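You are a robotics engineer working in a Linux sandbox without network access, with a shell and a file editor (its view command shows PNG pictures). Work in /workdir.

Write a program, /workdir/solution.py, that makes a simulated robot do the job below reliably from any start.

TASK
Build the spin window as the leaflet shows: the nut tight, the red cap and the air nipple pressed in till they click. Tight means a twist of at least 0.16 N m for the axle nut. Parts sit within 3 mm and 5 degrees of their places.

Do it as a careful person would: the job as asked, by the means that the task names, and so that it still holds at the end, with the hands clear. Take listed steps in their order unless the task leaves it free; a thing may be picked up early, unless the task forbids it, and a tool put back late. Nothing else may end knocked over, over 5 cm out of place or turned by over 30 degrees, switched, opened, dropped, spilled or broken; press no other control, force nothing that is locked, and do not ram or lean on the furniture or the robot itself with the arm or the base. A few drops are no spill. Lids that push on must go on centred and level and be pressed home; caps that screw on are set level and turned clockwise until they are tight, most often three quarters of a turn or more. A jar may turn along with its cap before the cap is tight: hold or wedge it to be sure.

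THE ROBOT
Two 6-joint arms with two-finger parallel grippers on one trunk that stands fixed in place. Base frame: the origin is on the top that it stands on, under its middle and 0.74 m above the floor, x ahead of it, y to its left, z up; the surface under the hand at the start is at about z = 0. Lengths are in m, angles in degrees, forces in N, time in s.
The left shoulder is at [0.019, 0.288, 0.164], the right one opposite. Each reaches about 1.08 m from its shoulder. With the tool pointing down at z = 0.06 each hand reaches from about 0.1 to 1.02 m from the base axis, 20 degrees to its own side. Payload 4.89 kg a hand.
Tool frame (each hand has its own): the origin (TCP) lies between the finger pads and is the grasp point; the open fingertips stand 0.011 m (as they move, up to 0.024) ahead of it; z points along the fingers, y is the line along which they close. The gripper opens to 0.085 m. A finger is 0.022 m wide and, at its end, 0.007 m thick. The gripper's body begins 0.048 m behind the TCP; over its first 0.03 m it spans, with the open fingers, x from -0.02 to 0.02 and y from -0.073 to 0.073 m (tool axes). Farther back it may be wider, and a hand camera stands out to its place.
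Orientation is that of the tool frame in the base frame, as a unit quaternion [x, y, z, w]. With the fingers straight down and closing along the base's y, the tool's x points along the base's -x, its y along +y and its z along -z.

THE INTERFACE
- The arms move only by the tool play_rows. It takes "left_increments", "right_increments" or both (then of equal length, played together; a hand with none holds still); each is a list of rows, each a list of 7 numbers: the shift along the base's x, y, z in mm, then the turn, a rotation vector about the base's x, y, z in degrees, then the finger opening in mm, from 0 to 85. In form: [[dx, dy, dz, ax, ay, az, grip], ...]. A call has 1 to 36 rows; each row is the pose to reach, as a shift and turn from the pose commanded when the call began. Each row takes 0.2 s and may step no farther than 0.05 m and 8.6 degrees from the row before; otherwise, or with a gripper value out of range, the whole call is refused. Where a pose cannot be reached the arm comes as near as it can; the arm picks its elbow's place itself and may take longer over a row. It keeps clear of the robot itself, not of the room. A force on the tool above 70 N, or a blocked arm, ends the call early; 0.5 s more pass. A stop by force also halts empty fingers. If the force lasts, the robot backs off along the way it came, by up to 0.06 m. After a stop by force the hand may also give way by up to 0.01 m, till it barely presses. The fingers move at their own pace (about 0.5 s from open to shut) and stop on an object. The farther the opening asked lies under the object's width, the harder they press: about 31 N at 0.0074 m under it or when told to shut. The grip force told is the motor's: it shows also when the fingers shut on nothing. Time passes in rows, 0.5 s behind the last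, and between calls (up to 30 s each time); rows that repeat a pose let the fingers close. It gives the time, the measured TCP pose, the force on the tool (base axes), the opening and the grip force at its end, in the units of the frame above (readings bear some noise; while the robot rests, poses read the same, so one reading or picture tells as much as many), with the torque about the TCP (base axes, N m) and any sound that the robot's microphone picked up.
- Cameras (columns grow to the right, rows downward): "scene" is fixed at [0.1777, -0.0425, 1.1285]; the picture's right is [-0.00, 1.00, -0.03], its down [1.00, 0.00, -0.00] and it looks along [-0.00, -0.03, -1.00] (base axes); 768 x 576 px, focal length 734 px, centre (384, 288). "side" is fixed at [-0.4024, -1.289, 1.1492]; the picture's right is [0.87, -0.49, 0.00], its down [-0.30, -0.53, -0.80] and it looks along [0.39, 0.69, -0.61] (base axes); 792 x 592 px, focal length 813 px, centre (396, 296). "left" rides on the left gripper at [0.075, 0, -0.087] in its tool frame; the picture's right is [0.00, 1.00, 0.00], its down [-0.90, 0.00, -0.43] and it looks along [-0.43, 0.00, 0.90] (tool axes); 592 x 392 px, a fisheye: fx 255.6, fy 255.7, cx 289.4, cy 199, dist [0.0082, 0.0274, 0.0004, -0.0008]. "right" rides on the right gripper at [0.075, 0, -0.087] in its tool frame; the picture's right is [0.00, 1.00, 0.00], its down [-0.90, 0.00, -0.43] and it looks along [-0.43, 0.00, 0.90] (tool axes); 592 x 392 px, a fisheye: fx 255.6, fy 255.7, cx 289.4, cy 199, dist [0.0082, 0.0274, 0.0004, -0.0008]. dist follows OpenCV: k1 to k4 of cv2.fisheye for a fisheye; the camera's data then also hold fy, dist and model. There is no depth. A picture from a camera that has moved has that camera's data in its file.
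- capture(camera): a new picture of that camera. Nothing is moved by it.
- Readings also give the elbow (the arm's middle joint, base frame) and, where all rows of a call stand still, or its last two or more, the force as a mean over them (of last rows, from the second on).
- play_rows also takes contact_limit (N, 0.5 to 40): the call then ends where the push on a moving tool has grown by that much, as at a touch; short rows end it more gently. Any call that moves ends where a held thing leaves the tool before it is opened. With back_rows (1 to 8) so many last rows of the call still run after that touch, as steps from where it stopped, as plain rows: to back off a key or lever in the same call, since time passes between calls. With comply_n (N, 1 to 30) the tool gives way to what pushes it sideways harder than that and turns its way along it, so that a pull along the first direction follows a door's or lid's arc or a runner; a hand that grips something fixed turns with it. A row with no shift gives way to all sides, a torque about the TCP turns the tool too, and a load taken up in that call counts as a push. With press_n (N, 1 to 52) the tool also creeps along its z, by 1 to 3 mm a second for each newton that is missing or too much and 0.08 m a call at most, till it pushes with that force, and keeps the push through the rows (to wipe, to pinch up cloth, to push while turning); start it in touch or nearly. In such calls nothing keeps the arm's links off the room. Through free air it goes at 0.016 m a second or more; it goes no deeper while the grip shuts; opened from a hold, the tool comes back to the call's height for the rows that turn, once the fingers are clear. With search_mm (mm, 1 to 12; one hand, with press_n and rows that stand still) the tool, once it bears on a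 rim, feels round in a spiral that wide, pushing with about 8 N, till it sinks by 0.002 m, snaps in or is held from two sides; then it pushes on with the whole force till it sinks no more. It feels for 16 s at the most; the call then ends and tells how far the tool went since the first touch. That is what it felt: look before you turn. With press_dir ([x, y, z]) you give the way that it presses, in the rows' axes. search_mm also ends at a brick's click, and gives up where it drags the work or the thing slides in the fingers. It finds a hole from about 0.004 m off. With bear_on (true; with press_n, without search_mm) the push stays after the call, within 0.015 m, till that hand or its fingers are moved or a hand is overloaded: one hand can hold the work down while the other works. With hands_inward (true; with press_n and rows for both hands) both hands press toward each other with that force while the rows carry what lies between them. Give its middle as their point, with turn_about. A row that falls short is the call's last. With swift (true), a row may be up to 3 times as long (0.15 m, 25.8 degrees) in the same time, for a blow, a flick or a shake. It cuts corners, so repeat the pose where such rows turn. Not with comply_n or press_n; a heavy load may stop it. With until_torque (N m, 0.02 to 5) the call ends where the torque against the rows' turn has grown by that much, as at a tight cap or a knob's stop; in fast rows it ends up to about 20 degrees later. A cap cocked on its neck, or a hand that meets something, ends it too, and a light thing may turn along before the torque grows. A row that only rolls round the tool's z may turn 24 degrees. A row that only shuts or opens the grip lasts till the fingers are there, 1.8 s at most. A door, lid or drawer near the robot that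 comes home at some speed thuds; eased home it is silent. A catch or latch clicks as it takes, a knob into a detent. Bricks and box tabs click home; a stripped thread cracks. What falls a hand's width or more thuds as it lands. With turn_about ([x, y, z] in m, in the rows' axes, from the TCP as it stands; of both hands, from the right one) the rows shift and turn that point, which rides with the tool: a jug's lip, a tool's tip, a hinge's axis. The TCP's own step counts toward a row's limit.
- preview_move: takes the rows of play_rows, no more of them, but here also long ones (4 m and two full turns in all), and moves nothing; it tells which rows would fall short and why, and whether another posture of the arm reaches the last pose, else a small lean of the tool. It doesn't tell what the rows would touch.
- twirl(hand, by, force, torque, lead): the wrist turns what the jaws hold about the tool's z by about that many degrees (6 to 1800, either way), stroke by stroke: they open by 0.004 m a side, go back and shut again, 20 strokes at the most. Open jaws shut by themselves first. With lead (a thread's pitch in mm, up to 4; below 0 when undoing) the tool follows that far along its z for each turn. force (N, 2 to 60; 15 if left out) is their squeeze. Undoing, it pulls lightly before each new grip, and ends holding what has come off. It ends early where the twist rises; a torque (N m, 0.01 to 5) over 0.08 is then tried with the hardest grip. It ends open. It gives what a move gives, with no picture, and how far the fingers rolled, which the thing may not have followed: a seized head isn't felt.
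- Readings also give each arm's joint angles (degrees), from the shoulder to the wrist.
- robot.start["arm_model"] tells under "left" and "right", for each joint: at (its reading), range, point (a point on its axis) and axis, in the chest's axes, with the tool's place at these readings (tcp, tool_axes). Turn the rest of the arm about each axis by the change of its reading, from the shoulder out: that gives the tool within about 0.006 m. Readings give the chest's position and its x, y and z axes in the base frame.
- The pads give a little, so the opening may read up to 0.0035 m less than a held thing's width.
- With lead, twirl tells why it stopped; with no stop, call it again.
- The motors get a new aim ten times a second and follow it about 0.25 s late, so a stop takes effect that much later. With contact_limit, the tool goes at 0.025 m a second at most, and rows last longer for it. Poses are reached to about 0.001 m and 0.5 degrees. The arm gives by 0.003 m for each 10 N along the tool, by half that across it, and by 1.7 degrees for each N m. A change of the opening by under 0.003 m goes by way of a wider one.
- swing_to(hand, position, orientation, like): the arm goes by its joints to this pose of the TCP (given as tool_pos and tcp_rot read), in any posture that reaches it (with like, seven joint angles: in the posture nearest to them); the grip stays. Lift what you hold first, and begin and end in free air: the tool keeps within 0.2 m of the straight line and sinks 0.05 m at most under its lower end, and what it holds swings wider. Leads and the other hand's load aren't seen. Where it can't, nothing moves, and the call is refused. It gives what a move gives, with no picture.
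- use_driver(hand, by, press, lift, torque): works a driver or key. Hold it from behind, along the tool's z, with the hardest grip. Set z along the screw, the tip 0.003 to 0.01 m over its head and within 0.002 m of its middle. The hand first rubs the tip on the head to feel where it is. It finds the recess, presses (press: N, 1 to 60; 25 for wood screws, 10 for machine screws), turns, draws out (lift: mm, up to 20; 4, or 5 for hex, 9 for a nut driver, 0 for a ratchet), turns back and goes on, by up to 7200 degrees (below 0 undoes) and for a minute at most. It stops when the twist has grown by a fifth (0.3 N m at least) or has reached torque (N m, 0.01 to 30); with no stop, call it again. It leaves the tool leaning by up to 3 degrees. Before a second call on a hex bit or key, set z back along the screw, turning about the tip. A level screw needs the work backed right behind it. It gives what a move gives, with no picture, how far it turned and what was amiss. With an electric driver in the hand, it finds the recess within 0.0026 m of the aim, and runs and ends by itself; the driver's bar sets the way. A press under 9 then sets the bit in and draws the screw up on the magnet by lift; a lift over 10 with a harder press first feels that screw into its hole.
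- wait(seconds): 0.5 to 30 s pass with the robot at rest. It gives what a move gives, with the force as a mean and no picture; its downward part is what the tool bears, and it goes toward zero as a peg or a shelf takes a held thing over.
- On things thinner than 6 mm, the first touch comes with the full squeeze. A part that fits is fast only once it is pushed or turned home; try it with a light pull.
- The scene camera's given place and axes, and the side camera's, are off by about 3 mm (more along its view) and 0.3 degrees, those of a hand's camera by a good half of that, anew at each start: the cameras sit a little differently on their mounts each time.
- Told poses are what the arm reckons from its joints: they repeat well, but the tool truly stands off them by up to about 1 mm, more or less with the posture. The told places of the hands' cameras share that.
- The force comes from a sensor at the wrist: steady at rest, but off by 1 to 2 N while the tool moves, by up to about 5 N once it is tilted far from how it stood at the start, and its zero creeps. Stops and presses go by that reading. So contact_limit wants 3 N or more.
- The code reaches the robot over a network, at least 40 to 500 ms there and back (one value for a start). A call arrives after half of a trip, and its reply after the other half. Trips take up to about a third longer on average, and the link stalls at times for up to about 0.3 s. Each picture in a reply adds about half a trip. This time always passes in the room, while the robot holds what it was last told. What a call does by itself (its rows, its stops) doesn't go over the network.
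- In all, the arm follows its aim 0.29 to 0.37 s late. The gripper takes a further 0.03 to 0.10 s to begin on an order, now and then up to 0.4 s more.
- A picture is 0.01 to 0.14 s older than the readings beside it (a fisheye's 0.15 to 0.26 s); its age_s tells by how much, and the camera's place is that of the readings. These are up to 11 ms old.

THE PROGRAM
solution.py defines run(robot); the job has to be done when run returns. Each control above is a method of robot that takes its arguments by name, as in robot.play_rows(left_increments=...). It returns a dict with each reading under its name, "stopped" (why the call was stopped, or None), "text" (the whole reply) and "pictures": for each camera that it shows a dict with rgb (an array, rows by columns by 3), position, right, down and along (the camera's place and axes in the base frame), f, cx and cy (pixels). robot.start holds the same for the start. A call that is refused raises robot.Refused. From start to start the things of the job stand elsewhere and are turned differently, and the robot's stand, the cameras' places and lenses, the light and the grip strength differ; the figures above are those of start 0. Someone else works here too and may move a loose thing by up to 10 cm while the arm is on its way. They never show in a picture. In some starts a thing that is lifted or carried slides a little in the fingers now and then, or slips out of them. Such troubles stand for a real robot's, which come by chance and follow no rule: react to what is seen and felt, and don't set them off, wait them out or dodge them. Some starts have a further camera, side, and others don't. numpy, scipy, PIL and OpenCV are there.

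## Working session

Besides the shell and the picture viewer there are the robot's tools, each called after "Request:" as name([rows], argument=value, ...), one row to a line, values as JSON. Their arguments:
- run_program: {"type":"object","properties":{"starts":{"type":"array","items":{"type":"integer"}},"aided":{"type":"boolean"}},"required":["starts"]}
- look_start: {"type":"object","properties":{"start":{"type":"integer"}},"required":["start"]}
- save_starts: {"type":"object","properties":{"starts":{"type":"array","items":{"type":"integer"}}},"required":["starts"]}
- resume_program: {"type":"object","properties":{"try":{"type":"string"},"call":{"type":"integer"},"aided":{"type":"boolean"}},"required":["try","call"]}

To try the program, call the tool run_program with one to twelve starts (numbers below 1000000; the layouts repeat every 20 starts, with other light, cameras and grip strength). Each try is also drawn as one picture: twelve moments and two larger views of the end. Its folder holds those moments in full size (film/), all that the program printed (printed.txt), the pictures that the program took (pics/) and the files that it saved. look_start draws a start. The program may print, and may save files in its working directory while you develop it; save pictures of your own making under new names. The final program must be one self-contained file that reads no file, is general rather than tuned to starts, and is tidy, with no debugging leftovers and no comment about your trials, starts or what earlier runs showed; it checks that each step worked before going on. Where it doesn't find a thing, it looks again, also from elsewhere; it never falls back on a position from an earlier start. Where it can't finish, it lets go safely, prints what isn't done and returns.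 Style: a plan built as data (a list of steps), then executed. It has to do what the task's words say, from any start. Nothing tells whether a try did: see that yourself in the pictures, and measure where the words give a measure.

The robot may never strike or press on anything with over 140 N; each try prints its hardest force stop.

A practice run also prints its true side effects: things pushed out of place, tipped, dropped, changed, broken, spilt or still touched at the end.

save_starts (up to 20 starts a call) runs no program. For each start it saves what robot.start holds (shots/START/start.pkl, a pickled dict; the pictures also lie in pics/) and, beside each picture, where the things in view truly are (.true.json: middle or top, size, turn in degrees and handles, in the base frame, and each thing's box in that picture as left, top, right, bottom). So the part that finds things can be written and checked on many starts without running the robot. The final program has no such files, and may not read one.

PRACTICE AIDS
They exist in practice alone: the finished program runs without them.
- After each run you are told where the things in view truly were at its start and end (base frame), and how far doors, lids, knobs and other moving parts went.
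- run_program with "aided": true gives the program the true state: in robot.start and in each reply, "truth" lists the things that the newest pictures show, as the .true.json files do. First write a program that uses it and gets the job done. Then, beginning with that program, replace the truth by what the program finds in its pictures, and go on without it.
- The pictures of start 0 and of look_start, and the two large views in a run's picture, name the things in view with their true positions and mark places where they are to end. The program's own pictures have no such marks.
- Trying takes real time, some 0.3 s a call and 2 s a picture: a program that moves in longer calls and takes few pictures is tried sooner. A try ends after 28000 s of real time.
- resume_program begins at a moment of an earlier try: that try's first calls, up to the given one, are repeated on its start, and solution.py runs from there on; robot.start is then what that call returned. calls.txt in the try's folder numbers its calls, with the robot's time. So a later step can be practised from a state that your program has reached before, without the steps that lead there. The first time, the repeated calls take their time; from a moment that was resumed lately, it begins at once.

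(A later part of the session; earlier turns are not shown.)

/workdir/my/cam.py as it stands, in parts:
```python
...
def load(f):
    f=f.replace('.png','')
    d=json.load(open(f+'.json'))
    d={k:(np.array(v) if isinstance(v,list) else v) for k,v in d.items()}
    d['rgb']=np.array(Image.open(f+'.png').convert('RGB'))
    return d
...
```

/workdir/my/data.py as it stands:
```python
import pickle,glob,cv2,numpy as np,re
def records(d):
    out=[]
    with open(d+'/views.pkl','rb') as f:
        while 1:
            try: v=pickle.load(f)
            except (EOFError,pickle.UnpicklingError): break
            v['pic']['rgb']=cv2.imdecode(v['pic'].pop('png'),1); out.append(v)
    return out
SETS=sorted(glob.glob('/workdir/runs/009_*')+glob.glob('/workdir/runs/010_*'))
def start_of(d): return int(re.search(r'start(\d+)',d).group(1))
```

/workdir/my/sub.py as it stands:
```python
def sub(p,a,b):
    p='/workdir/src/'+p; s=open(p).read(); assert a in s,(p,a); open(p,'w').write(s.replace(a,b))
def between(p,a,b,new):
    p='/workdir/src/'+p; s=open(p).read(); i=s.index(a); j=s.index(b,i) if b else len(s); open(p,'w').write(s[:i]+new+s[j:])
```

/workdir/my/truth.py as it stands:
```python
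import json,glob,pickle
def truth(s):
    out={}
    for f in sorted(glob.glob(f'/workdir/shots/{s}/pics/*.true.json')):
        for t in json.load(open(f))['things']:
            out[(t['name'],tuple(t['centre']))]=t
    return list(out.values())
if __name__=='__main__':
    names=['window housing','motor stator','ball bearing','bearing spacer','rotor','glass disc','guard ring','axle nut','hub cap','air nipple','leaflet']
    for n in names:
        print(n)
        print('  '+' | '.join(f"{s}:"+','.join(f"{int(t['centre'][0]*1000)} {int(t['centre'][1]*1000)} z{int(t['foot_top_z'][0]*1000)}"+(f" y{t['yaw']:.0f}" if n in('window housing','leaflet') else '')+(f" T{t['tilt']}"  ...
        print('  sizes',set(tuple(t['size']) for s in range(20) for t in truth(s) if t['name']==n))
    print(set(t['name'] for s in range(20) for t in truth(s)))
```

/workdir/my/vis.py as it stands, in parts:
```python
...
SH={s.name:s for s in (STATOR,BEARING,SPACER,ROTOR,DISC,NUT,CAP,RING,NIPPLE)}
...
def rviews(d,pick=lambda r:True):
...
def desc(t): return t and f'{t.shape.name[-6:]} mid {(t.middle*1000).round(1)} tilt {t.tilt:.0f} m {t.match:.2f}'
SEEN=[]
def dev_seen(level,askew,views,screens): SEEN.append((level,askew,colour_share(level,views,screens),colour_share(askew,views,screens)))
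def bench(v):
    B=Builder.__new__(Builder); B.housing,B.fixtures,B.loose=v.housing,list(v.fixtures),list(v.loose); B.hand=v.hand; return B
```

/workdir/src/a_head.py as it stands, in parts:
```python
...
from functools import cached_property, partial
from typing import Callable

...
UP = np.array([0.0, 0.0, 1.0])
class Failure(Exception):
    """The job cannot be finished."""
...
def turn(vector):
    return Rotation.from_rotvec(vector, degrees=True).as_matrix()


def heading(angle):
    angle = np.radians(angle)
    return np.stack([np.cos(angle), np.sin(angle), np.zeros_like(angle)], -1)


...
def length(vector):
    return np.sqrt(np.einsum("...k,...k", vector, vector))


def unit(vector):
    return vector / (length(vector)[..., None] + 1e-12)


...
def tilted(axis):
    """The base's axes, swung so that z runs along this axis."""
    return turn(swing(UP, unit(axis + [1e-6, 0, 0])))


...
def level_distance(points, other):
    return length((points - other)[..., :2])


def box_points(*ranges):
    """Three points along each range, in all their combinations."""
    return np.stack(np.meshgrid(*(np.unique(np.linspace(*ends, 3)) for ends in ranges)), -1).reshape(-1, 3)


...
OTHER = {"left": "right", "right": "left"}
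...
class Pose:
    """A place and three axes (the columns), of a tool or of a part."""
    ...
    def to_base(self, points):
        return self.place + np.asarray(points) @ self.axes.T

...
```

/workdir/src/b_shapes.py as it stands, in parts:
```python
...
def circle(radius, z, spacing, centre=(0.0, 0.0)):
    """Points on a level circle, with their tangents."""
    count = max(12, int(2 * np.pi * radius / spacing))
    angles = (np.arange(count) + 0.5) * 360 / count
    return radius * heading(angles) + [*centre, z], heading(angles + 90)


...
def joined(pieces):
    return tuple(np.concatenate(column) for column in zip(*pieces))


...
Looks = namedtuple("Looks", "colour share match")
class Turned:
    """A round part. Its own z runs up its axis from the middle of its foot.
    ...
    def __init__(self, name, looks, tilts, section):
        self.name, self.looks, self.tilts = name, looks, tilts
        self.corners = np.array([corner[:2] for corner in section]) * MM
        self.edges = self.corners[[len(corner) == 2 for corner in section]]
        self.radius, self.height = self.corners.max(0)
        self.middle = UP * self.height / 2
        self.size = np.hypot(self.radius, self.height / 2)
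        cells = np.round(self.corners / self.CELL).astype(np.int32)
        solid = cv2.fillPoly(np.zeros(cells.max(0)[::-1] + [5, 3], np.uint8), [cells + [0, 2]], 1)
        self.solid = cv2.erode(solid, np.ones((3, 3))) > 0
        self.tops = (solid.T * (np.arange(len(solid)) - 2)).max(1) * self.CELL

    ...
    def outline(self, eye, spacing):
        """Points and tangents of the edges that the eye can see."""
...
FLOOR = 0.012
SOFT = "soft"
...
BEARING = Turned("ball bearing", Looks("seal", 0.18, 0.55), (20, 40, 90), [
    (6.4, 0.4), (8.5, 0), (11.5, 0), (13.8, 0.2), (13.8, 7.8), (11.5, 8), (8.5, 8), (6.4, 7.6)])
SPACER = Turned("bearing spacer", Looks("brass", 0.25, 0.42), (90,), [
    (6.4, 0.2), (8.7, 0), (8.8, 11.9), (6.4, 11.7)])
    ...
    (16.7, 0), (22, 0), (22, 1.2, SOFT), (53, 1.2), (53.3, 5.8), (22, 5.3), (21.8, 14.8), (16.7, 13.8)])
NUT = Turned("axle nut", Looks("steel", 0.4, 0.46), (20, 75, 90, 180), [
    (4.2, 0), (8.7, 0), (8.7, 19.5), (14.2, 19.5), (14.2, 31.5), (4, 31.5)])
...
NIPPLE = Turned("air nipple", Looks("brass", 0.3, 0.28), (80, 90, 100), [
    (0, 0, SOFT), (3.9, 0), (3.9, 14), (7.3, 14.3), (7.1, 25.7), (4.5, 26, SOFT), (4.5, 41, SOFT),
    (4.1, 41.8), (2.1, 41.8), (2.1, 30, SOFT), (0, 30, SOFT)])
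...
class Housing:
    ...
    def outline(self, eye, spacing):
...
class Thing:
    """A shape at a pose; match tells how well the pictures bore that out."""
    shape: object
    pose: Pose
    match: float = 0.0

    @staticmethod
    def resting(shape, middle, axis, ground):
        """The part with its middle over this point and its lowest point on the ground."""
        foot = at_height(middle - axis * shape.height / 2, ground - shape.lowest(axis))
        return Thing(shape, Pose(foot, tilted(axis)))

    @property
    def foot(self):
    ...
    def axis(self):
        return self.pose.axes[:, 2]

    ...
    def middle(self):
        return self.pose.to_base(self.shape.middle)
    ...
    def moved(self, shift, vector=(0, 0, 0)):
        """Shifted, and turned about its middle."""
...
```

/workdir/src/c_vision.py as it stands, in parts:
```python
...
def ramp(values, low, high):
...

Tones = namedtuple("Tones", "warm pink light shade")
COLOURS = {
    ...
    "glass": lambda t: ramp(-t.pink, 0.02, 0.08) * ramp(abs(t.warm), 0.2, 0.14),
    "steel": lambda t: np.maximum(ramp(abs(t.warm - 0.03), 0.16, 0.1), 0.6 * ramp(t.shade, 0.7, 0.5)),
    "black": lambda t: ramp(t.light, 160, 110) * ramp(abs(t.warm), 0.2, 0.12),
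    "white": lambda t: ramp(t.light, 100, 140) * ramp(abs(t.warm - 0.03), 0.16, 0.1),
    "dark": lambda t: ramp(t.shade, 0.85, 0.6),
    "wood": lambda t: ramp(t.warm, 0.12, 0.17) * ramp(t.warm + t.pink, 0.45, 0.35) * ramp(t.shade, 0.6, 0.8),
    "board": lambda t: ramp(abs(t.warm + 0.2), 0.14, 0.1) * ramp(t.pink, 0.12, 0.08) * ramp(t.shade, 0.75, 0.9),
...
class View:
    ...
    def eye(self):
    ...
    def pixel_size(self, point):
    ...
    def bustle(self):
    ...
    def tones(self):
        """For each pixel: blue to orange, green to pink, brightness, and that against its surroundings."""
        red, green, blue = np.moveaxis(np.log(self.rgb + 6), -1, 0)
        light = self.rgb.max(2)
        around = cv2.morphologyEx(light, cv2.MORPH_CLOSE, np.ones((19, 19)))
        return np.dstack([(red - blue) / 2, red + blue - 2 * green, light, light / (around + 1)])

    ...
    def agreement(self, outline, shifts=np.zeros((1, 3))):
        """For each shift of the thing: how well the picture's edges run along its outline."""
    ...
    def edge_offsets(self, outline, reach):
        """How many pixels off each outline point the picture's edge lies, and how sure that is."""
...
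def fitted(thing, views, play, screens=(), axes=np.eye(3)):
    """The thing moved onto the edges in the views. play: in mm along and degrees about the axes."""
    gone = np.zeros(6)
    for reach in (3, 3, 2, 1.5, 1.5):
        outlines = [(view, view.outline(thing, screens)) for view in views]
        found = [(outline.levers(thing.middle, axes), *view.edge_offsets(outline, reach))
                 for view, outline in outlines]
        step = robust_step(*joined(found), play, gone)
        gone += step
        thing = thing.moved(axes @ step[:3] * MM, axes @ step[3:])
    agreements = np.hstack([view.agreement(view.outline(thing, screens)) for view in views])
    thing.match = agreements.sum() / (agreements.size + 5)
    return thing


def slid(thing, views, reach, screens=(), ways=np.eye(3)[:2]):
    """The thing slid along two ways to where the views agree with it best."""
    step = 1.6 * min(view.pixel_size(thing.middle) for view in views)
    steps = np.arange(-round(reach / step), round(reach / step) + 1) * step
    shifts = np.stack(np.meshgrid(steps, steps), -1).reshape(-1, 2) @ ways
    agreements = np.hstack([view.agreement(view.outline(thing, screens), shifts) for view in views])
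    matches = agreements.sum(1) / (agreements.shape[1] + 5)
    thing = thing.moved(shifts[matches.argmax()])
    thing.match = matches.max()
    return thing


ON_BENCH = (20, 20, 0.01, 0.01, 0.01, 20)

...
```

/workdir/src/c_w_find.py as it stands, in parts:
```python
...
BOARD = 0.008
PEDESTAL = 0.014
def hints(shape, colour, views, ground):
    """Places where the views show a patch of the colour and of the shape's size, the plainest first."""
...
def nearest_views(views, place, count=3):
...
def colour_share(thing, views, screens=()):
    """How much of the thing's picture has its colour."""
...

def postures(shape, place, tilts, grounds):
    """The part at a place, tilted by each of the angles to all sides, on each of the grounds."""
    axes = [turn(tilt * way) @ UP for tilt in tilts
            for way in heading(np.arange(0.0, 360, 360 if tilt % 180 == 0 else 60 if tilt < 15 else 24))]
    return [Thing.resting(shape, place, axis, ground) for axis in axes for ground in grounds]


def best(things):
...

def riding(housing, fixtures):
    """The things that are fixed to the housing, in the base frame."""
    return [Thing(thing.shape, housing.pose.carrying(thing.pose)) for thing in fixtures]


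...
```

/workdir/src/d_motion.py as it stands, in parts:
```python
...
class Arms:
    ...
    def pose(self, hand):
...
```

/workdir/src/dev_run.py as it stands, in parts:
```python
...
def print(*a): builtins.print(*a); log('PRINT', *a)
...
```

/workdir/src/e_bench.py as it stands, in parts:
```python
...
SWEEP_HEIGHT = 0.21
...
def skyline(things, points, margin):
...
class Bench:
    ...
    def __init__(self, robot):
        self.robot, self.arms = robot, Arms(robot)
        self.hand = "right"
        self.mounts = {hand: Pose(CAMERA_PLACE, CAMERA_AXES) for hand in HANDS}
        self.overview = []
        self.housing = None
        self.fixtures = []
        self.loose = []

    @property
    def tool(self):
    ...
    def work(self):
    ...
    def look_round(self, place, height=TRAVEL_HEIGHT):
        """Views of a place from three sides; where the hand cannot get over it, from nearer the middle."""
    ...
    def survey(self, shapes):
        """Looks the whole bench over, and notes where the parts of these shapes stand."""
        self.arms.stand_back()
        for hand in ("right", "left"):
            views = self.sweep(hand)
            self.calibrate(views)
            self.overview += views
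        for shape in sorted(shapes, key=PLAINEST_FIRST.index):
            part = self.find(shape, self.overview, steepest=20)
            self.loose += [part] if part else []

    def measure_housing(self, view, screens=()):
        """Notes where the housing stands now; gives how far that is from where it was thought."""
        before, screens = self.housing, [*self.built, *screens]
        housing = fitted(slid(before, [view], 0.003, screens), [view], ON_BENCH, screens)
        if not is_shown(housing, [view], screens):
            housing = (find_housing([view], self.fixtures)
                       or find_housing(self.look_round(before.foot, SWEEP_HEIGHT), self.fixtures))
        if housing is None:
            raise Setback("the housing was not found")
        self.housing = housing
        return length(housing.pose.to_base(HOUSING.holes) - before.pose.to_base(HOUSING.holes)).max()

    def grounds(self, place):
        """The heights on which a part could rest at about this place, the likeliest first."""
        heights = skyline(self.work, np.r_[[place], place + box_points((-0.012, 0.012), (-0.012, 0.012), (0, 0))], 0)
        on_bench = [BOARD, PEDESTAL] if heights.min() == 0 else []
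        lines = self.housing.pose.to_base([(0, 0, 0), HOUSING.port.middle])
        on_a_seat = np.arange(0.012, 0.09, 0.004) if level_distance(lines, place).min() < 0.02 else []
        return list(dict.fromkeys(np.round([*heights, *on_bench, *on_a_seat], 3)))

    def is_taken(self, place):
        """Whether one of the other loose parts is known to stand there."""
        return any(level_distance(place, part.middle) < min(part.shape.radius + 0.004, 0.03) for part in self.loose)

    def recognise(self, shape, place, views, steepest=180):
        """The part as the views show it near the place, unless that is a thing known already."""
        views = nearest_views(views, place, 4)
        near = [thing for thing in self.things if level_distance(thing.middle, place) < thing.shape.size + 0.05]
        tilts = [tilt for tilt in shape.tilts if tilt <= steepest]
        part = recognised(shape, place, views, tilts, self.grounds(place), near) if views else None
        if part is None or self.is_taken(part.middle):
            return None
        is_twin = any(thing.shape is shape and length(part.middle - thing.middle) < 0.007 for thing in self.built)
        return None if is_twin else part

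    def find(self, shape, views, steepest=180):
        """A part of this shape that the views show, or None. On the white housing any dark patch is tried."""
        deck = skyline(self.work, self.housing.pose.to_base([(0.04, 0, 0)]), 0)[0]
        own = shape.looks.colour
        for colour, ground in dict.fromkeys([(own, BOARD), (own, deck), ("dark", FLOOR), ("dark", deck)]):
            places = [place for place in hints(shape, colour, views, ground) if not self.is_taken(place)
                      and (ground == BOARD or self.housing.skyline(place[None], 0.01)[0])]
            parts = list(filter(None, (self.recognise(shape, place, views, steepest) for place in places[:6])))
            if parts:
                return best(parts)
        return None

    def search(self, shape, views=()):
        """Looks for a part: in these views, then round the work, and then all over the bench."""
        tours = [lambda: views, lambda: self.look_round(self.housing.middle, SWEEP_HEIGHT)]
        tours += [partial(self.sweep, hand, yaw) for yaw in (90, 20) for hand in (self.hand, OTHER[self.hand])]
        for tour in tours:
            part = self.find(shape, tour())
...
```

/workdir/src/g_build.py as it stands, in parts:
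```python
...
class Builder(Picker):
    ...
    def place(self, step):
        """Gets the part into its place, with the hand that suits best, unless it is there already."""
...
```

View /workdir/my/o.png

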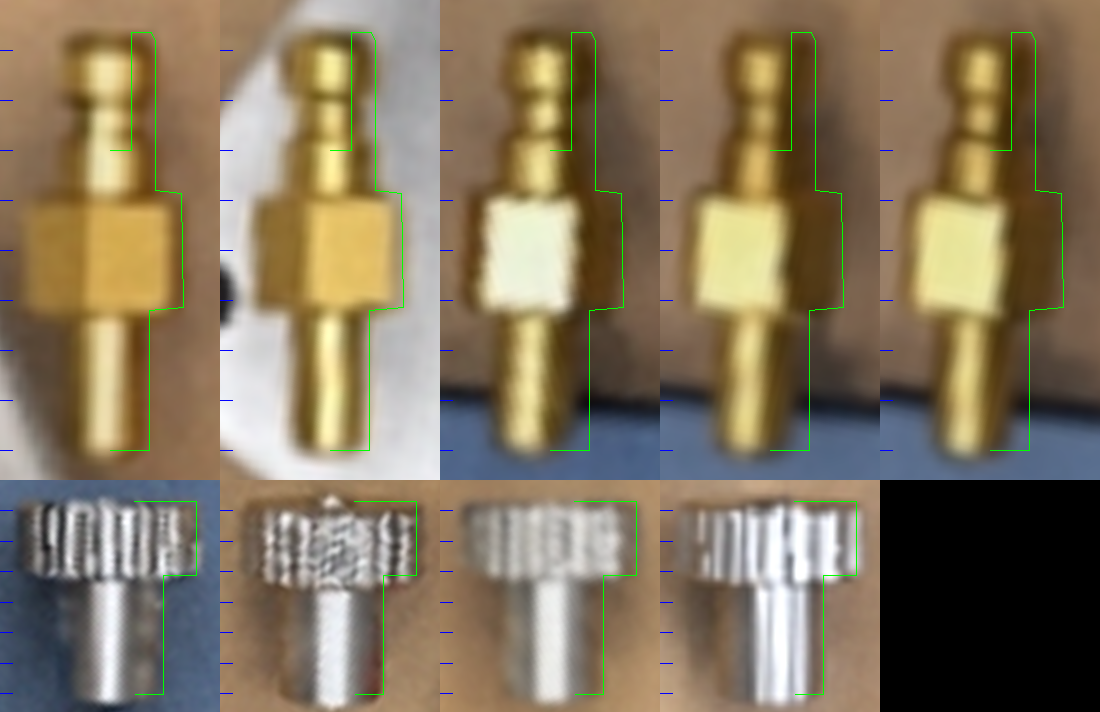

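```bash
cd /workdir/my; rm -rf old2; cp -r ../src old2; cat > /tmp/e.py <<'E'
import sys; sys.path.insert(0,'/workdir/my')
from sub import *
between('b_shapes.py','NIPPLE = Turned','CUP = ','''NIPPLE = Turned("air nipple", Looks("brass", 0.3, 0.28), (20, 78, 90, 102), [
    (0, 0, SOFT), (3.9, 0), (3.9, 14), (7.4, 14.2), (7.3, 25.8), (4.8, 26, SOFT), (4.8, 31.5), (3.4, 32, SOFT),
    (3.4, 35, SOFT), (4.7, 35.5), (4.7, 40.5, SOFT), (4.1, 41.8), (2.1, 41.8), (2.1, 37, SOFT), (0, 37, SOFT)])
''')
E
python /tmp/e.py
cat > t18.py <<'E'
from vis import *
from multiprocessing import Pool
F=pickle.load(open('fallen.pkl','rb'))
def one(f):
    s,n,c,tilt,p,a,ns,alln=f
    T=Thing(SH[n],Pose(p,a)); V=rviews(s,lambda r:r['n'] in ns); B=bench(V[0]); sh=T.shape
    out=f'{s[-2:]} {n[-6:]} t{tilt} '
    for flip in (0,1):
        ax=-T.axis if flip else T.axis
        g=Thing(sh,Pose(T.middle-ax*sh.height/2,tilted(ax)))
        g=best([fitted(slid(g.moved(UP*dz),V,0.003,B.work),V,(3,3,3,5,5,5),B.work) for dz in (-.003,0,.003)])
        A=np.hstack([v.agreement(v.outline(g,B.work)) for v in V])
        out+=f'| m {g.match:.2f} n {A.size} ev {(A-0.3).sum():.0f} z {g.middle[2]*1000:.0f} t {g.tilt:.0f}'
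    return out
with Pool(2) as p:
    for o in p.map(one,[f for f in F if f[1] in('hub cap','air nipple','axle nut','guard ring') and not (f[1]=='hub cap' and f[0][-2:] in('70','72') and f[2][0]<0.17)]): print(o)
E
python t18.py
```

```text
60 le nut t75 | m 0.54 n 419 ev 102 z 21 t 76| m 0.11 n 483 ev -89 z 15 t 106
60 le nut t73 | m 0.48 n 406 ev 77 z 12 t 74| m 0.13 n 480 ev -81 z 13 t 102
60 le nut t0 | m 0.85 n 275 ev 155 z 16 t 3| m 0.32 n 438 ev 9 z 22 t 168
60 ub cap t90 | m 0.66 n 391 ev 146 z 18 t 90| m 0.56 n 462 ev 121 z 18 t 96
60 ub cap t11 | m 0.90 n 280 ev 171 z 20 t 11| m 0.71 n 442 ev 185 z 15 t 169
60 d ring t19 | m 0.86 n 1260 ev 712 z 41 t 19| m 0.63 n 1194 ev 394 z 40 t 161
60 nipple t90 | m 0.26 n 376 ev -15 z 8 t 92| m 0.10 n 370 ev -74 z 8 t 89
62 le nut t73 | m 0.45 n 415 ev 64 z 12 t 74| m 0.11 n 461 ev -89 z 9 t 104
62 le nut t0 | m 0.81 n 275 ev 145 z 15 t 3| m 0.25 n 427 ev -22 z 20 t 169
62 ub cap t0 | m 0.87 n 272 ev 158 z 9 t 1| m 0.70 n 429 ev 175 z 4 t 179
62 nipple t0 | m 0.53 n 257 ev 61 z 29 t 1| m 0.56 n 205 ev 56 z 29 t 179
62 nipple t0 | m 0.51 n 246 ev 53 z 22 t 1| m 0.48 n 187 ev 37 z 21 t 179
65 le nut t73 | m 0.56 n 399 ev 106 z 12 t 74| m 0.15 n 470 ev -72 z 8 t 104
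65 le nut t0 | m 0.87 n 277 ev 163 z 15 t 3| m 0.30 n 429 ev 0 z 16 t 178
65 ub cap t0 | m 0.86 n 275 ev 159 z 9 t 0| m 0.72 n 431 ev 183 z 4 t 180
65 nipple t90 | m 0.37 n 396 ev 28 z 19 t 92| m 0.25 n 395 ev -17 z 21 t 99
65 nipple t101 | m 0.30 n 369 ev -0 z 7 t 98| m 0.19 n 378 ev -40 z 11 t 83
65 nipple t101 | m 0.28 n 374 ev -6 z 7 t 95| m 0.19 n 369 ev -40 z 7 t 90
65 nipple t101 | m 0.28 n 373 ev -8 z 7 t 97| m 0.16 n 368 ev -51 z 7 t 89
68 ub cap t180 | m 0.80 n 433 ev 219 z 9 t 177| m 0.82 n 271 ev 145 z 6 t 6
68 ub cap t180 | m 0.85 n 651 ev 362 z 81 t 179| m 0.84 n 415 ev 227 z 86 t 1
68 d ring t8 | m 0.79 n 953 ev 471 z 62 t 9| m 0.71 n 719 ev 296 z 60 t 172
68 ub cap t148 | m 0.54 n 354 ev 88 z 60 t 143| m 0.68 n 66 ev 28 z 55 t 32
68 nipple t65 | m 0.26 n 251 ev -8 z 60 t 67| m 0.27 n 241 ev -7 z 62 t 112
70 le nut t0 | m 0.78 n 298 ev 146 z 24 t 7| m 0.25 n 444 ev -22 z 30 t 178
70 le nut t0 | m 0.65 n 289 ev 105 z 27 t 6| m 0.25 n 426 ev -22 z 29 t 169
70 ub cap t180 | m 0.77 n 421 ev 203 z 10 t 179| m 0.79 n 264 ev 133 z 5 t 4
70 nipple t0 | m 0.58 n 259 ev 76 z 33 t 1| m 0.56 n 204 ev 56 z 33 t 178
72 le nut t0 | m 0.61 n 344 ev 110 z 51 t 6| m 0.18 n 497 ev -60 z 50 t 175
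72 ub cap t180 | m 0.79 n 435 ev 218 z 10 t 179| m 0.81 n 241 ev 128 z 5 t 5
72 d ring t0 | m 0.89 n 1251 ev 742 z 20 t 0| m 0.69 n 1173 ev 457 z 17 t 177
72 nipple t0 | m 0.55 n 246 ev 65 z 21 t 1| m 0.53 n 198 ev 49 z 21 t 179
```

```bash
cd /workdir/my; cat > t18.py <<'E'
from vis import *
from multiprocessing import Pool
F=pickle.load(open('fallen.pkl','rb'))
S=SOFT
N=[Turned("air nipple", NIPPLE.looks, (), s) for s in (
 [(0, 0, S), (3.9, 0), (3.9, 14), (7.3, 14.3), (7.1, 25.7), (4.5, 26, S), (4.5, 41, S),(4.1, 41.8), (2.1, 41.8), (2.1, 30, S), (0, 30, S)],
 [(0, 0, S), (3.9, 0), (3.9, 14,S), (7.4, 14), (7.3, 25.5), (4.7, 25.6, S), (4.7, 31.5,S), (3.4, 32, S),(3.4, 35), (4.7, 35.5,S), (4.7, 40.5, S), (4.1, 41.8), (2.1, 41.8), (2.1, 37, S), (0, 37, S)],
 [(0, 0, S), (3.9, 0), (3.9, 14,S), (7.4, 14), (7.3, 25.5), (4.7, 25.6, S), (4.7, 31.5,S), (3.4, 32, S),(3.4, 35,S), (4.7, 35.5,S), (4.7, 40.5, S), (4.1, 41.8), (2.1, 41.8), (2.1, 37, S), (0, 37, S)])]
def sharp(g,V,scr):
    o,s=joined([v.edge_offsets(v.outline(g,scr),1.5) for v in V]); return (s*ramp(abs(o),1.5,0.7)).mean()
def one(f):
    s,n,c,tilt,p,a,ns,alln=f
    T=Thing(SH[n],Pose(p,a)); V=rviews(s,lambda r:r['n'] in ns); B=bench(V[0])
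    out=f'{s[-2:]} {n[-6:]} t{tilt} '
    for sh in N if n=='air nipple' else [T.shape]:
      out+='|'
      for flip in (0,1):
        ax=-T.axis if flip else T.axis
        g=Thing(sh,Pose(T.middle-ax*sh.height/2,tilted(ax)))
        g=best([fitted(slid(g.moved(UP*dz),V,0.003,B.work),V,(3,3,3,5,5,5),B.work) for dz in (-.003,0,.003)])
        out+=f' {g.match:.2f}/{sharp(g,V,B.work):.2f}'
    return out
with Pool(2) as p:
    for o in sorted(p.map(one,[f for f in F if f[1] in('hub cap','air nipple') and not (f[1]=='hub cap' and f[0][-2:] in('70','72') and f[2][0]<0.17)]),key=lambda o:o[3:]): print(o)
E
python t18.py
```

```text
62 nipple t0 | 0.60/0.61 0.56/0.57| 0.62/0.63 0.62/0.60| 0.62/0.63 0.62/0.60
62 nipple t0 | 0.60/0.65 0.49/0.52| 0.61/0.66 0.52/0.55| 0.61/0.66 0.52/0.55
70 nipple t0 | 0.65/0.57 0.56/0.55| 0.66/0.61 0.60/0.54| 0.66/0.61 0.60/0.54
72 nipple t0 | 0.66/0.74 0.54/0.65| 0.66/0.73 0.57/0.67| 0.66/0.73 0.57/0.67
65 nipple t101 | 0.40/0.49 0.27/0.39| 0.37/0.50 0.27/0.39| 0.42/0.53 0.30/0.40
65 nipple t101 | 0.40/0.49 0.34/0.38| 0.39/0.48 0.28/0.34| 0.44/0.51 0.33/0.37
65 nipple t101 | 0.41/0.52 0.31/0.43| 0.37/0.49 0.29/0.42| 0.43/0.52 0.34/0.44
68 nipple t65 | 0.36/0.40 0.26/0.32| 0.30/0.34 0.28/0.34| 0.31/0.34 0.28/0.35
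60 nipple t90 | 0.38/0.47 0.26/0.34| 0.34/0.43 0.19/0.32| 0.38/0.46 0.26/0.34
65 nipple t90 | 0.53/0.63 0.44/0.50| 0.48/0.60 0.37/0.46| 0.53/0.64 0.41/0.48
65 ub cap t0 | 0.86/0.91 0.72/0.61
62 ub cap t0 | 0.87/0.94 0.70/0.60
60 ub cap t11 | 0.90/0.96 0.71/0.61
68 ub cap t148 | 0.54/0.48 0.68/0.68
70 ub cap t180 | 0.77/0.75 0.79/0.81
72 ub cap t180 | 0.79/0.81 0.81/0.83
68 ub cap t180 | 0.80/0.78 0.82/0.77
68 ub cap t180 | 0.85/0.92 0.84/0.92
60 ub cap t90 | 0.66/0.76 0.56/0.62
```

```bash
cd /workdir; for s in 68 62; do echo == $s; grep -E "<search axle|<update_part axle|TRUE axle|PRINT.*nut" runs/013_start$s/log.txt | sed -E 's/  +/ /g; s/Trying again, as the//; s/axle nut//' | cut -c1-100 | head -32; done
```

```text
== 68
 TRUE  [395.0, 1.0, 16.0] [0.0, 0.032] tilt 0 yaw -54.0
 <update_part  foot [394.67 0.92 -0.01] tilt 0.0 m 0.73
 <update_part  foot [394.68 0.79 -0.01] tilt 0.0 m 0.66
PRINT DROPPED  foot [294.65 -19.09 87.39] tilt 0.2 m 0.00
PRINT   is not in the fingers.
 TRUE  [428.0, -17.0, 12.0] [-0.01, 0.035] tilt 73 yaw -74.0
 <search  foot [ 227.62 -136.28 2.64] tilt 22.8 m 0.55 
PRINT   was found elsewhere.
 <update_part  foot [ 236.83 -111.72 15.13] tilt 78.5 m 0.47
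 <search  foot [196.89 9.58 24.23] tilt 86.7 m 0.65 
PRINT   was found elsewhere.
 <search  foot [ 240.68 -108.31 26.29] tilt 90.9 m 0.48 
PRINT   was found elsewhere.
 <search  foot [196.3 -16.56 9.86] tilt 83.7 m 0.75 
PRINT   was found elsewhere.
 <search  foot [ 231.97 -124.32 14.69] tilt 7.9 m 0.49 
PRINT   was found elsewhere.
 <search  foot [248.39 -17.57 64.19] tilt 66.8 m 0.60 
PRINT   was found elsewhere.
 <update_part  foot [233.92 -30.32 36.03] tilt 0.0 m 0.79
PRINT   is not in the fingers.
 <update_part  foot [234.45 -30.68 36.04] tilt 0.0 m 0.75
PRINT   is not in the fingers.
 <update_part  foot [234.72 -30.39 36.03] tilt 0.0 m 0.71
PRINT   is not in the fingers.
PRINT GAVE UP the  could not be fitted
== 62
 TRUE  [310.0, -199.0, 24.0] [0.008, 0.04] tilt 0 yaw -56.0
 <update_part  foot [ 309.16 -198.99 7.97] tilt 0.0 m 0.83
 <update_part  foot [ 309.18 -198.98 7.96] tilt 0.0 m 0.73
PRINT   is not in the fingers.
 <update_part  foot [ 309.2 -199.1 7.97] tilt 0.0 m 0.84
 <update_part  foot [ 309.21 -199.18 7.96] tilt 0.0 m 0.77
PRINT DROPPED  foot [246.57 -86.37 87.87] tilt 0.4 m 0.00
PRINT   is not in the fingers.
 TRUE  [283.0, -134.0, 13.0] [-0.012, 0.037] tilt 73 yaw 157.0
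 <search  foot [180.64 -42.8 15.29] tilt 20.3 m 0.60 
PRINT   was found elsewhere.
 <update_part  foot [172.12 -35.83 14.14] tilt 21.5 m 0.52
 <search  foot [178.83 22.14 20.85] tilt 86.1 m 0.63 
PRINT   was found elsewhere.
 <search  foot [ 284.33 -120.54 7.64] tilt 72.2 m 0.47 
PRINT   was found elsewhere.
 <update_part  foot [ 284.18 -119.46 6.87] tilt 74.4 m 0.49
 <update_part  foot [ 284.3 -119.52 7.63] tilt 74.1 m 0.53
PRINT   has to be stood up and taken anew.
 TRUE  [340.0, -149.0, 16.0] [0.0, 0.032] tilt 0 yaw 134.0
 <update_part  foot [ 339.19 -149.29 -0.03] tilt 0.0 m 0.81
 <update_part  foot [ 339.2 -149.26 -0.02] tilt 0.0 m 0.76
 TRUE  [210.0, -18.0, 103.0] [0.087, 0.119] tilt 0 yaw 150.0
 TRUE  [210.0, -19.0, 95.0] [0.079, 0.111] tilt 0 yaw 150.0
 TRUE  [210.0, -19.0, 80.0] [0.064, 0.095] tilt 0 yaw 150.0
 TRUE  [210.0, -19.0, 79.0] [0.063, 0.094] tilt 0 yaw -143.0
 TRUE  [210.0, -19.0, 78.0] [0.062, 0.093] tilt 0 yaw -83.0
 TRUE  [209.0, -19.0, 76.0] [0.061, 0.092] tilt 0 yaw -22.0
 TRUE  [209.0, -19.0, 75.0] [0.06, 0.091] tilt 0 yaw 37.0
 TRUE  [209.0, -19.0, 74.0] [0.059, 0.09] tilt 0 yaw 97.0
 TRUE  [209.0, -19.0, 73.0] [0.058, 0.089] tilt 0 yaw 157.0
 TRUE  [209.0, -19.0, 72.0] [0.057, 0.088] tilt 0 yaw -143.0
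```

```bash
cd /workdir/my; cat > /tmp/e.py <<'E'
import sys; sys.path.insert(0,'/workdir/my')
from sub import *
between('b_shapes.py','NIPPLE = Turned','CUP = ','''NIPPLE = Turned("air nipple", Looks("brass", 0.3, 0.28), (20, 78, 90, 102), [
    (0, 0, SOFT), (3.9, 0), (3.9, 14, SOFT), (7.4, 14), (7.3, 25.5), (4.7, 25.6, SOFT), (4.7, 31.5, SOFT),
    (3.4, 32, SOFT), (3.4, 35, SOFT), (4.7, 35.5, SOFT), (4.7, 40.5, SOFT), (4.1, 41.8), (2.1, 41.8),
    (2.1, 37, SOFT), (0, 37, SOFT)])
''')
sub('b_shapes.py','''    """A shape at a pose; match tells how well the pictures bore that out."""
    shape: object
    pose: Pose
    match: float = 0.0
''','''    """A shape at a pose; match tells how well the pictures bore that out, and extent at how many points."""
    shape: object
    pose: Pose
    match: float = 0.0
    extent: int = 0
''')
sub('c_vision.py','''    thing.match = agreements.sum() / (agreements.size + 5)
    return thing
''','''    thing.match, thing.extent = agreements.sum() / (agreements.size + 5), agreements.size
    return thing
''')
between('c_vision.py','def slid(','ON_BENCH','''def slid(thing, views, reach, screens=(), ways=np.eye(3)[:2]):
    """The thing slid along these ways to where the views agree with it best; in doubt, the least far."""
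    step = 1.6 * min(view.pixel_size(thing.middle) for view in views)
    steps = np.arange(-round(reach / step), round(reach / step) + 1) * step
    shifts = np.stack(np.meshgrid(*[steps] * len(ways)), -1).reshape(-1, len(ways)) @ ways
    agreements = np.hstack([view.agreement(view.outline(thing, screens), shifts) for view in views])
    matches = agreements.sum(1) / (agreements.shape[1] + 5) - 0.5 * length(shifts)
    thing = thing.moved(shifts[matches.argmax()])
    thing.match = matches.max()
    return thing


''')
between('c_w_find.py','def postures(','def riding','''def postures(shape, place, tilt, grounds):
    """The part at a place, tilted by the angle to all sides, on each of the grounds."""
    count = 1 + round(29 * np.sin(np.radians(tilt)))
    axes = [turn(tilt * way) @ UP for way in heading(np.arange(count) * 360 / count)]
    return [Thing.resting(shape, place, axis, ground) for axis in axes for ground in grounds]


def best(things):
    return max(things, key=lambda thing: thing.match)


def leading(things, count):
    return sorted(things, key=lambda thing: -thing.match)[:count]


def level_fit(guesses, views, screens):
    guesses = leading([slid(guess, views, 0.012, screens) for guess in guesses], 3)
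    return best([fitted(guess, views, (3, 3, 0.1, 0.01, 0.01, 0.01), screens) for guess in guesses])


def free_fit(guesses, views, screens):
    """Sifts the guesses by single views, slides them along the line of sight till all views agree, and fits them."""
    reach = np.clip(0.6 * guesses[0].shape.size, 0.012, 0.024)
    guesses = [slid(guess, views, 0.03, screens, [unit(view.eye - guess.middle)]) for view in views[:2]
               for guess in leading([slid(guess, [view], reach) for guess in guesses], 4)]
    for count in (3, 1):
        guesses = [fitted(guess, views, (3, 3, 3, 5, 5, 5), screens) for guess in leading(guesses, count)]
    return guesses[0]


def is_shown(thing, views, screens=(), leniency=1.0):
    looks = thing.shape.looks
    return thing.match > leniency * looks.match and colour_share(thing, views, screens) > leniency * looks.share


def evidence(part, favour=0.0):
    return (part.match + favour - part.shape.looks.match) * part.extent


def recognised(shape, place, views, tilts, grounds, screens, leniency):
    """The part as the views show it near the place, or None. Where in doubt, it is taken to stand level."""
    level = level_fit(postures(shape, place, 0, grounds), views, screens)
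    askew = [free_fit(guesses, views, screens) for guesses in [[level], *(postures(shape, place, tilt, grounds[:1]) for tilt in tilts)]]
    dev_seen(level, best(askew), views, screens)  # dev
    shown = [part for part in (level, *askew) if is_shown(part, views, screens, leniency) and part.bottom > -0.004
             and part.extent > sum(len(view.outline(part).points) for view in views) / 2]
    return max(shown, key=lambda part: evidence(part, 0.05 * (part is level)), default=None)


''')
between('e_bench.py','    def grounds(',None,'''    def grounds(self, place):
        """The heights on which a part could rest at about this place, the likeliest first."""
        points = np.r_[[place], place + box_points((-0.012, 0.012), (-0.012, 0.012), (0, 0))]
        heights = skyline(self.work, points, 0)
        on_bench = [BOARD, PEDESTAL] if heights.min() == 0 else []
        over_seat = level_distance(self.housing.pose.to_base(self.seat), place) < 0.02
        on_its_way = self.seat[2] + np.arange(0, 0.05, 0.004) if over_seat else []
        return list(dict.fromkeys(np.round([*heights, *on_bench, *on_its_way], 3)))

    def is_taken(self, place):
        """Whether one of the other loose parts is known to stand there."""
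        return any(level_distance(place, part.middle) < min(part.shape.radius + 0.004, 0.03) for part in self.loose)

    def recognise(self, shape, place, views, steepest=180, leniency=1.0):
        """The part as the views show it near the place, unless that is a thing known already."""
        views = nearest_views(views, place, 4)
        near = [thing for thing in self.things if level_distance(thing.middle, place) < thing.shape.size + 0.05]
        tilts = [tilt for tilt in shape.tilts if tilt <= steepest]
        part = recognised(shape, place, views, tilts, self.grounds(place), near, leniency) if views else None
        if part is None or self.is_taken(part.middle):
            return None
        is_twin = any(thing.shape is shape and length(part.middle - thing.middle) < 0.007 for thing in self.built)
        return None if is_twin else part

    def sightings(self, shape, views, steepest=180, leniency=1.0):
        """The parts of this shape that the views seem to show, the surest first: on the bench, then on the work."""
        deck = skyline(self.work, self.housing.pose.to_base([(0.04, 0, 0)]), 0)[0]
        for ground in (BOARD, max(deck, 0.04)):
            places = [place for place in hints(shape, shape.looks.colour, views, ground) if not self.is_taken(place)
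                      and (ground == BOARD or self.housing.skyline(place[None], 0.01)[0])]
            parts = [self.recognise(shape, place, views, steepest, leniency) for place in places[:6]]
            yield from leading(filter(None, parts), 2)

    def search(self, shape, views=()):
        """Looks for a part: in these views, then round the work, and then all over the bench."""
        tours = [lambda: views, lambda: self.look_round(self.housing.middle, SWEEP_HEIGHT)]
        tours += [partial(self.sweep, hand, yaw) for yaw in (90, 20) for hand in (self.hand, OTHER[self.hand])]
        for tour in tours:
            for sighting in self.sightings(shape, tour(), leniency=0.8):
                part = self.recognise(shape, sighting.middle, self.look_round(sighting.middle))
                if part:
                    return part
        raise Failure(f"the {shape.name} was not found")
''')
sub('e_bench.py','''            part = self.find(shape, self.overview, steepest=20)
            self.loose += [part] if part else []
''','''            self.loose += islice(self.sightings(shape, self.overview, steepest=20), 1)
''')
sub('e_bench.py','''        self.loose = []
''','''        self.loose = []
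        self.seat = (0, 0, FLOOR)
''')
sub('a_head.py','from typing','from itertools import islice\nfrom typing')
sub('c_vision.py','"warm pink light shade"','"warm pink light shade bustle"')
sub('c_vision.py','light / (around + 1)])','light / (around + 1), self.bustle])')
sub('c_vision.py','brightness, and that against its surroundings."""','brightness, that against its surroundings, and bustle."""')
E
python /tmp/e.py
sed -i 's/B.hand=v.hand; return B/B.hand=v.hand; B.seat=PLAN[min(len(v.fixtures),9)].seat; return B/' vis.py
cat > t19.py <<'E'
from vis import *
from multiprocessing import Pool
F=pickle.load(open('fallen.pkl','rb'))
def one(f):
    s,n,c,tilt,p,a,ns,alln=f
    T=Thing(SH[n],Pose(p,a)); V=rviews(s,lambda r:r['n'] in ns); B=bench(V[0]); sh=T.shape
    B.fixtures=[t for t in B.fixtures if t.shape is not sh or sh is BEARING]
    B.loose=[t for t in B.loose if length(t.middle-T.middle)>0.005]
    t0=time.time(); H=hints(sh,sh.looks.colour,V,BOARD if T.bottom<0.03 else 0.055); d=level_distance(H,T.middle)
    if not len(H): return f'BAD {s[-2:]} {desc(T)} no hint'
    k=d.argmin(); P=B.recognise(sh,H[k],V)
    sym=sh in(BEARING,SPACER)
    ok=P and length(P.middle-T.middle)<0.0025 and (abs(P.axis@T.axis) if sym else P.axis@T.axis)>0.99
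    return f'{"ok" if ok and k<3 else "BAD"} {s[-2:]} {desc(T)[:-6]} hint {k} {d[k]*1000:.0f} -> {desc(P) or ("none "+desc(SEEN[-1][1])+" c %.2f"%SEEN[-1][3])} {time.time()-t0:.1f}s'
with Pool(2) as p:
    R=p.map(one,[f for f in F if len(sys.argv)<2 or any(a in f[0]+f[1] for a in sys.argv[1:])])
print(sum(o.startswith('ok') for o in R),len(R),R[0][-5:])
for o in R:
    if not o.startswith('ok'): print(o)
E
time python t19.py
```

```text
43 49  0.8s
BAD 62 le nut mid [ 282.  -134.5   13.1] tilt 74  hint 0 2 -> none le nut mid [ 282.3 -134.5   10.9] tilt 74 m 0.44 c 0.75 1.0s
BAD 68 ub cap mid [233.4 -28.7  81.3] tilt 179  hint 0 7 -> ub cap mid [233.7 -31.1  77. ] tilt 0 m 0.86 1.3s
BAD 68 s disc mid [234.5 -26.5  75.1] tilt 30  hint 0 14 -> s disc mid [233.7 -26.7  72.4] tilt 22 m 0.55 2.9s
BAD 68 ub cap mid [226.6  10.8  61.3] tilt 149  hint 0 2 -> none ub cap mid [227.4  10.   65.7] tilt 21 m 0.44 c 0.85 1.1s
BAD 68 nipple mid [255.8  13.   60.6] tilt 67  hint 0 5 -> nipple mid [254.7  12.5  63.1] tilt 74 m 0.35 2.0s
BAD 72 le nut mid [249.2  80.7  50.4] tilt 5  hint 10 21 -> le nut mid [249.   80.8  50.9] tilt 6 m 0.61 1.1s
real	0m57.326s
user	1m46.278s
sys	0m1.281s
```

```bash
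cd /workdir/my; cat > /tmp/e.py <<'E'
import sys; sys.path.insert(0,'/workdir/my')
from sub import *
sub('c_vision.py','''    "steel": lambda t: np.maximum(ramp(abs(t.warm - 0.03), 0.16, 0.1), 0.6 * ramp(t.shade, 0.7, 0.5)),
''','''    "steel": lambda t: np.maximum(ramp(abs(t.warm - 0.03), 0.16, 0.1) * ramp(t.bustle, 0.25, 0.45),
                                  0.6 * ramp(t.shade, 0.7, 0.5)),
''')
sub('c_vision.py','''    "dark": lambda t: ramp(t.shade, 0.85, 0.6),
''','')
sub('b_shapes.py','Looks("steel", 0.4, 0.46)','Looks("steel", 0.4, 0.38)')
E
python /tmp/e.py; python t19.py nut
cat > t20.py <<'E'
from vis import *
from multiprocessing import Pool
import itertools
def one(a):
    s,name,lo,hi=a; sh=SH[name]; out=[]
    V=rviews(s,lambda r:lo<=r['n']<=hi and 'look_round' in r['tag'])
    G=[]
    for v in V:
        if G and v.n-G[-1][-1].n<=5 and len(G[-1])<3: G[-1].append(v)
        else: G.append([v])
    for g in G[:9]:
        B=bench(g[0]); tr=[np.array(t['centre']) for v in g for t in v.truth if t['name']==name]
        S=list(B.sightings(sh,g,leniency=0.8))
        out.append(f'{s[-2:]} #{g[0].n} d{min([level_distance(c,g[0].tool.place) for c in tr],default=9)*1000:.0f}: '+'; '.join(('TRUE ' if tr and min(length(c-p.middle) for c in tr)<.008 else '')+f'{(p.middle*1000).round()} t{p.tilt:.0f} m{p.match:.2f} c{colour_share(p,g,B.work):.2f}' for p in S))
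    return '\n'.join(out)
with Pool(2) as p:
    for o in p.map(one,eval(sys.argv[1])): print(o)
E
python t20.py "[('013_start68','axle nut',385,560),('013_start62','axle nut',700,770)]"
```

```text
9 10  0.7s
BAD 72 le nut mid [249.2  80.7  50.4] tilt 5  hint 15 9 -> le nut mid [249.1  80.9  50.9] tilt 6 m 0.61 1.0s
68 #385 d20: TRUE [395.   1.  16.] t0 m0.73 c0.72; [ 252. -101.   50.] t0 m0.44 c0.64; [247. -33.  71.] t0 m0.55 c0.47; [252. -33. 106.] t87 m0.46 c0.69
68 #408 d139: TRUE [430. -17.  11.] t71 m0.44 c0.83; [409. 238.  21.] t32 m0.43 c0.34; [233. -31.  61.] t12 m0.74 c0.75; [233. -31.  61.] t12 m0.74 c0.75
68 #420 d242: [182.   5.  31.] t87 m0.67 c0.36; [233. -30.  59.] t11 m0.71 c0.68; [237. -14.  68.] t80 m0.49 c0.72
68 #438 d250: [ 240. -126.   20.] t22 m0.49 c0.83; [235. -30.  53.] t6 m0.77 c0.79; [251. -32.  62.] t69 m0.51 c0.49
68 #450 d211: TRUE [429. -17.  11.] t71 m0.50 c0.78; [240. -28.  60.] t28 m0.75 c0.77
68 #462 d252: [ 235. -125.   20.] t12 m0.40 c0.92; [233. -28.  57.] t2 m0.67 c0.73; [182. -22.  20.] t83 m0.39 c0.82
68 #474 d236: [236. -28.  57.] t15 m0.73 c0.77; [242. -18.  67.] t76 m0.53 c0.68
68 #486 d196: TRUE [429. -17.  11.] t71 m0.56 c0.80; [279.  25.  21.] t73 m0.33 c0.57; [235. -30.  53.] t7 m0.73 c0.75; [236. -31.  63.] t17 m0.66 c0.70
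68 #509 d199: TRUE [430. -17.  11.] t71 m0.54 c0.79; [235. -31.  53.] t7 m0.72 c0.69; [233. -33.  58.] t1 m0.67 c0.79
62 #716 d78: TRUE [ 282. -135.   12.] t74 m0.41 c0.78; [176. -33.  65.] t75 m0.41 c0.74
62 #728 d148: TRUE [ 283. -135.   12.] t74 m0.44 c0.79; [197.  43.  58.] t96 m0.36 c0.35
62 #746 d191: [209. -20.  43.] t21 m0.51 c0.93; TRUE [ 283. -136.   12.] t72 m0.47 c0.84; [209. -18.  41.] t6 m0.59 c0.85
62 #758 d19: TRUE [ 282. -135.   11.] t74 m0.48 c0.69; [305. -14.  19.] t13 m0.46 c0.89; [211. -34.  60.] t20 m0.47 c0.81; [219.  16.  64.] t24 m0.38 c0.47
```

```bash
cd /workdir/my; cat > /tmp/e.py <<'E'
import sys; sys.path.insert(0,'/workdir/my')
from sub import *
sub('b_shapes.py','Looks("steel", 0.4, 0.38)','Looks("steel", 0.4, 0.47)')
sub('b_shapes.py','''        self.size = np.hypot(self.radius, self.height / 2)
''','''        self.size = np.hypot(self.radius, self.height / 2)
        self.rims = np.concatenate([circle(radius, z, 0.01)[0] for radius, z in self.corners])
''')
sub('c_w_find.py','''    looks = thing.shape.looks
    return thing.match > leniency * looks.match and colour_share(thing, views, screens) > leniency * looks.share
''','''    """Whether the views bear the thing out. Lying on its side, it shows fainter edges."""
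    looks = thing.shape.looks
    least = leniency * looks.match * (0.8 + 0.2 * thing.axis[2] ** 2)
    return thing.match > least and colour_share(thing, views, screens) > leniency * looks.share
''')
between('c_w_find.py','def evidence','def riding','''def readings(shape, place, views, tilts, grounds, screens, leniency):
    """The ways in which the views could show the part near the place, the likeliest first; level is favoured."""
    level = level_fit(postures(shape, place, 0, grounds), views, screens)
    askew = [free_fit(postures(shape, place, tilt, grounds[:1]), views, screens) for tilt in tilts]
    dev_seen(level, best(askew or [level]), views, screens)  # dev
    shown = [part for part in (level, free_fit([level], views, screens), *askew)
             if is_shown(part, views, screens, leniency)
             and part.extent > sum(len(view.outline(part).points) for view in views) / 2]
    return sorted(shown, key=lambda part: (shape.looks.match - part.match - 0.05 * (part is level)) * part.extent)


''')
between('e_bench.py','    def recognise(','    def sightings','''    def could_be(self, part):
        """Whether a part could rest so: neither in the air, nor inside the work, nor where another one is."""
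        points = part.pose.to_base(part.shape.rims)
        floats = np.all(points[:, 2] > np.maximum(skyline(self.things, points, 0.004), PEDESTAL) + 0.005)
        off_seat = part.foot - self.housing.pose.to_base(self.seat)
        goes_in = length(off_seat[:2]) < 0.003 and off_seat[2] > -0.003 and part.tilt < 20
        buried = not goes_in and np.mean(points[:, 2] < skyline(self.work, points, 0) - 0.004) > 0.12
        twins = [thing for thing in self.built if thing.shape is part.shape]
        is_twin = any(length(part.middle - twin.middle) < 0.007 for twin in twins)
        return not (floats or buried or is_twin or self.is_taken(part.middle))

    def recognise(self, shape, place, views, steepest=180, leniency=1.0):
        """The part as the views show it near the place, or None."""
        views = nearest_views(views, place, 4)
        near = [thing for thing in self.things if level_distance(thing.middle, place) < thing.shape.size + 0.05]
        tilts = [tilt for tilt in shape.tilts if tilt <= steepest]
        parts = readings(shape, place, views, tilts, self.grounds(place), near, leniency) if views else []
        return next(filter(self.could_be, parts), None)

''')
E
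python /tmp/e.py; python t19.py; python t20.py "[('013_start68','axle nut',385,560),('013_start62','axle nut',700,770)]"
```

```text
44 49  0.8s
BAD 68 ub cap mid [233.4 -28.7  81.3] tilt 179  hint 0 7 -> ub cap mid [233.7 -31.1  77. ] tilt 0 m 0.86 1.2s
BAD 68 s disc mid [234.5 -26.5  75.1] tilt 30  hint 0 14 -> s disc mid [233.7 -26.7  72.4] tilt 22 m 0.55 2.7s
BAD 68 ub cap mid [226.6  10.8  61.3] tilt 149  hint 0 2 -> none ub cap mid [227.4  10.   65.7] tilt 21 m 0.44 c 0.85 1.0s
BAD 68 nipple mid [255.8  13.   60.6] tilt 67  hint 0 5 -> nipple mid [254.   14.5  67.2] tilt 95 m 0.23 1.9s
BAD 72 le nut mid [249.2  80.7  50.4] tilt 5  hint 15 9 -> le nut mid [249.1  80.9  50.9] tilt 6 m 0.61 1.1s
68 #385 d20: TRUE [395.   1.  16.] t0 m0.73 c0.72; [ 252. -101.   50.] t0 m0.44 c0.64; [233. -25.  78.] t73 m0.56 c0.65; [257. -94.  59.] t7 m0.39 c0.70
68 #408 d139: TRUE [430. -17.  11.] t71 m0.44 c0.83; [409. 238.  21.] t32 m0.43 c0.34; [236. -28.  71.] t0 m0.59 c0.59; [236. -28.  72.] t0 m0.58 c0.60
68 #420 d242: 
68 #438 d250: 
68 #450 d211: TRUE [429. -17.  11.] t71 m0.50 c0.78
68 #462 d252: 
68 #474 d236: 
68 #486 d196: TRUE [429. -17.  11.] t71 m0.56 c0.80
68 #509 d199: TRUE [430. -17.  11.] t71 m0.54 c0.79
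62 #716 d78: TRUE [ 282. -135.   12.] t74 m0.41 c0.78
62 #728 d148: TRUE [ 283. -135.   12.] t74 m0.44 c0.79
62 #746 d191: TRUE [ 283. -136.   12.] t72 m0.47 c0.84
62 #758 d19: TRUE [ 282. -135.   11.] t74 m0.48 c0.69
```

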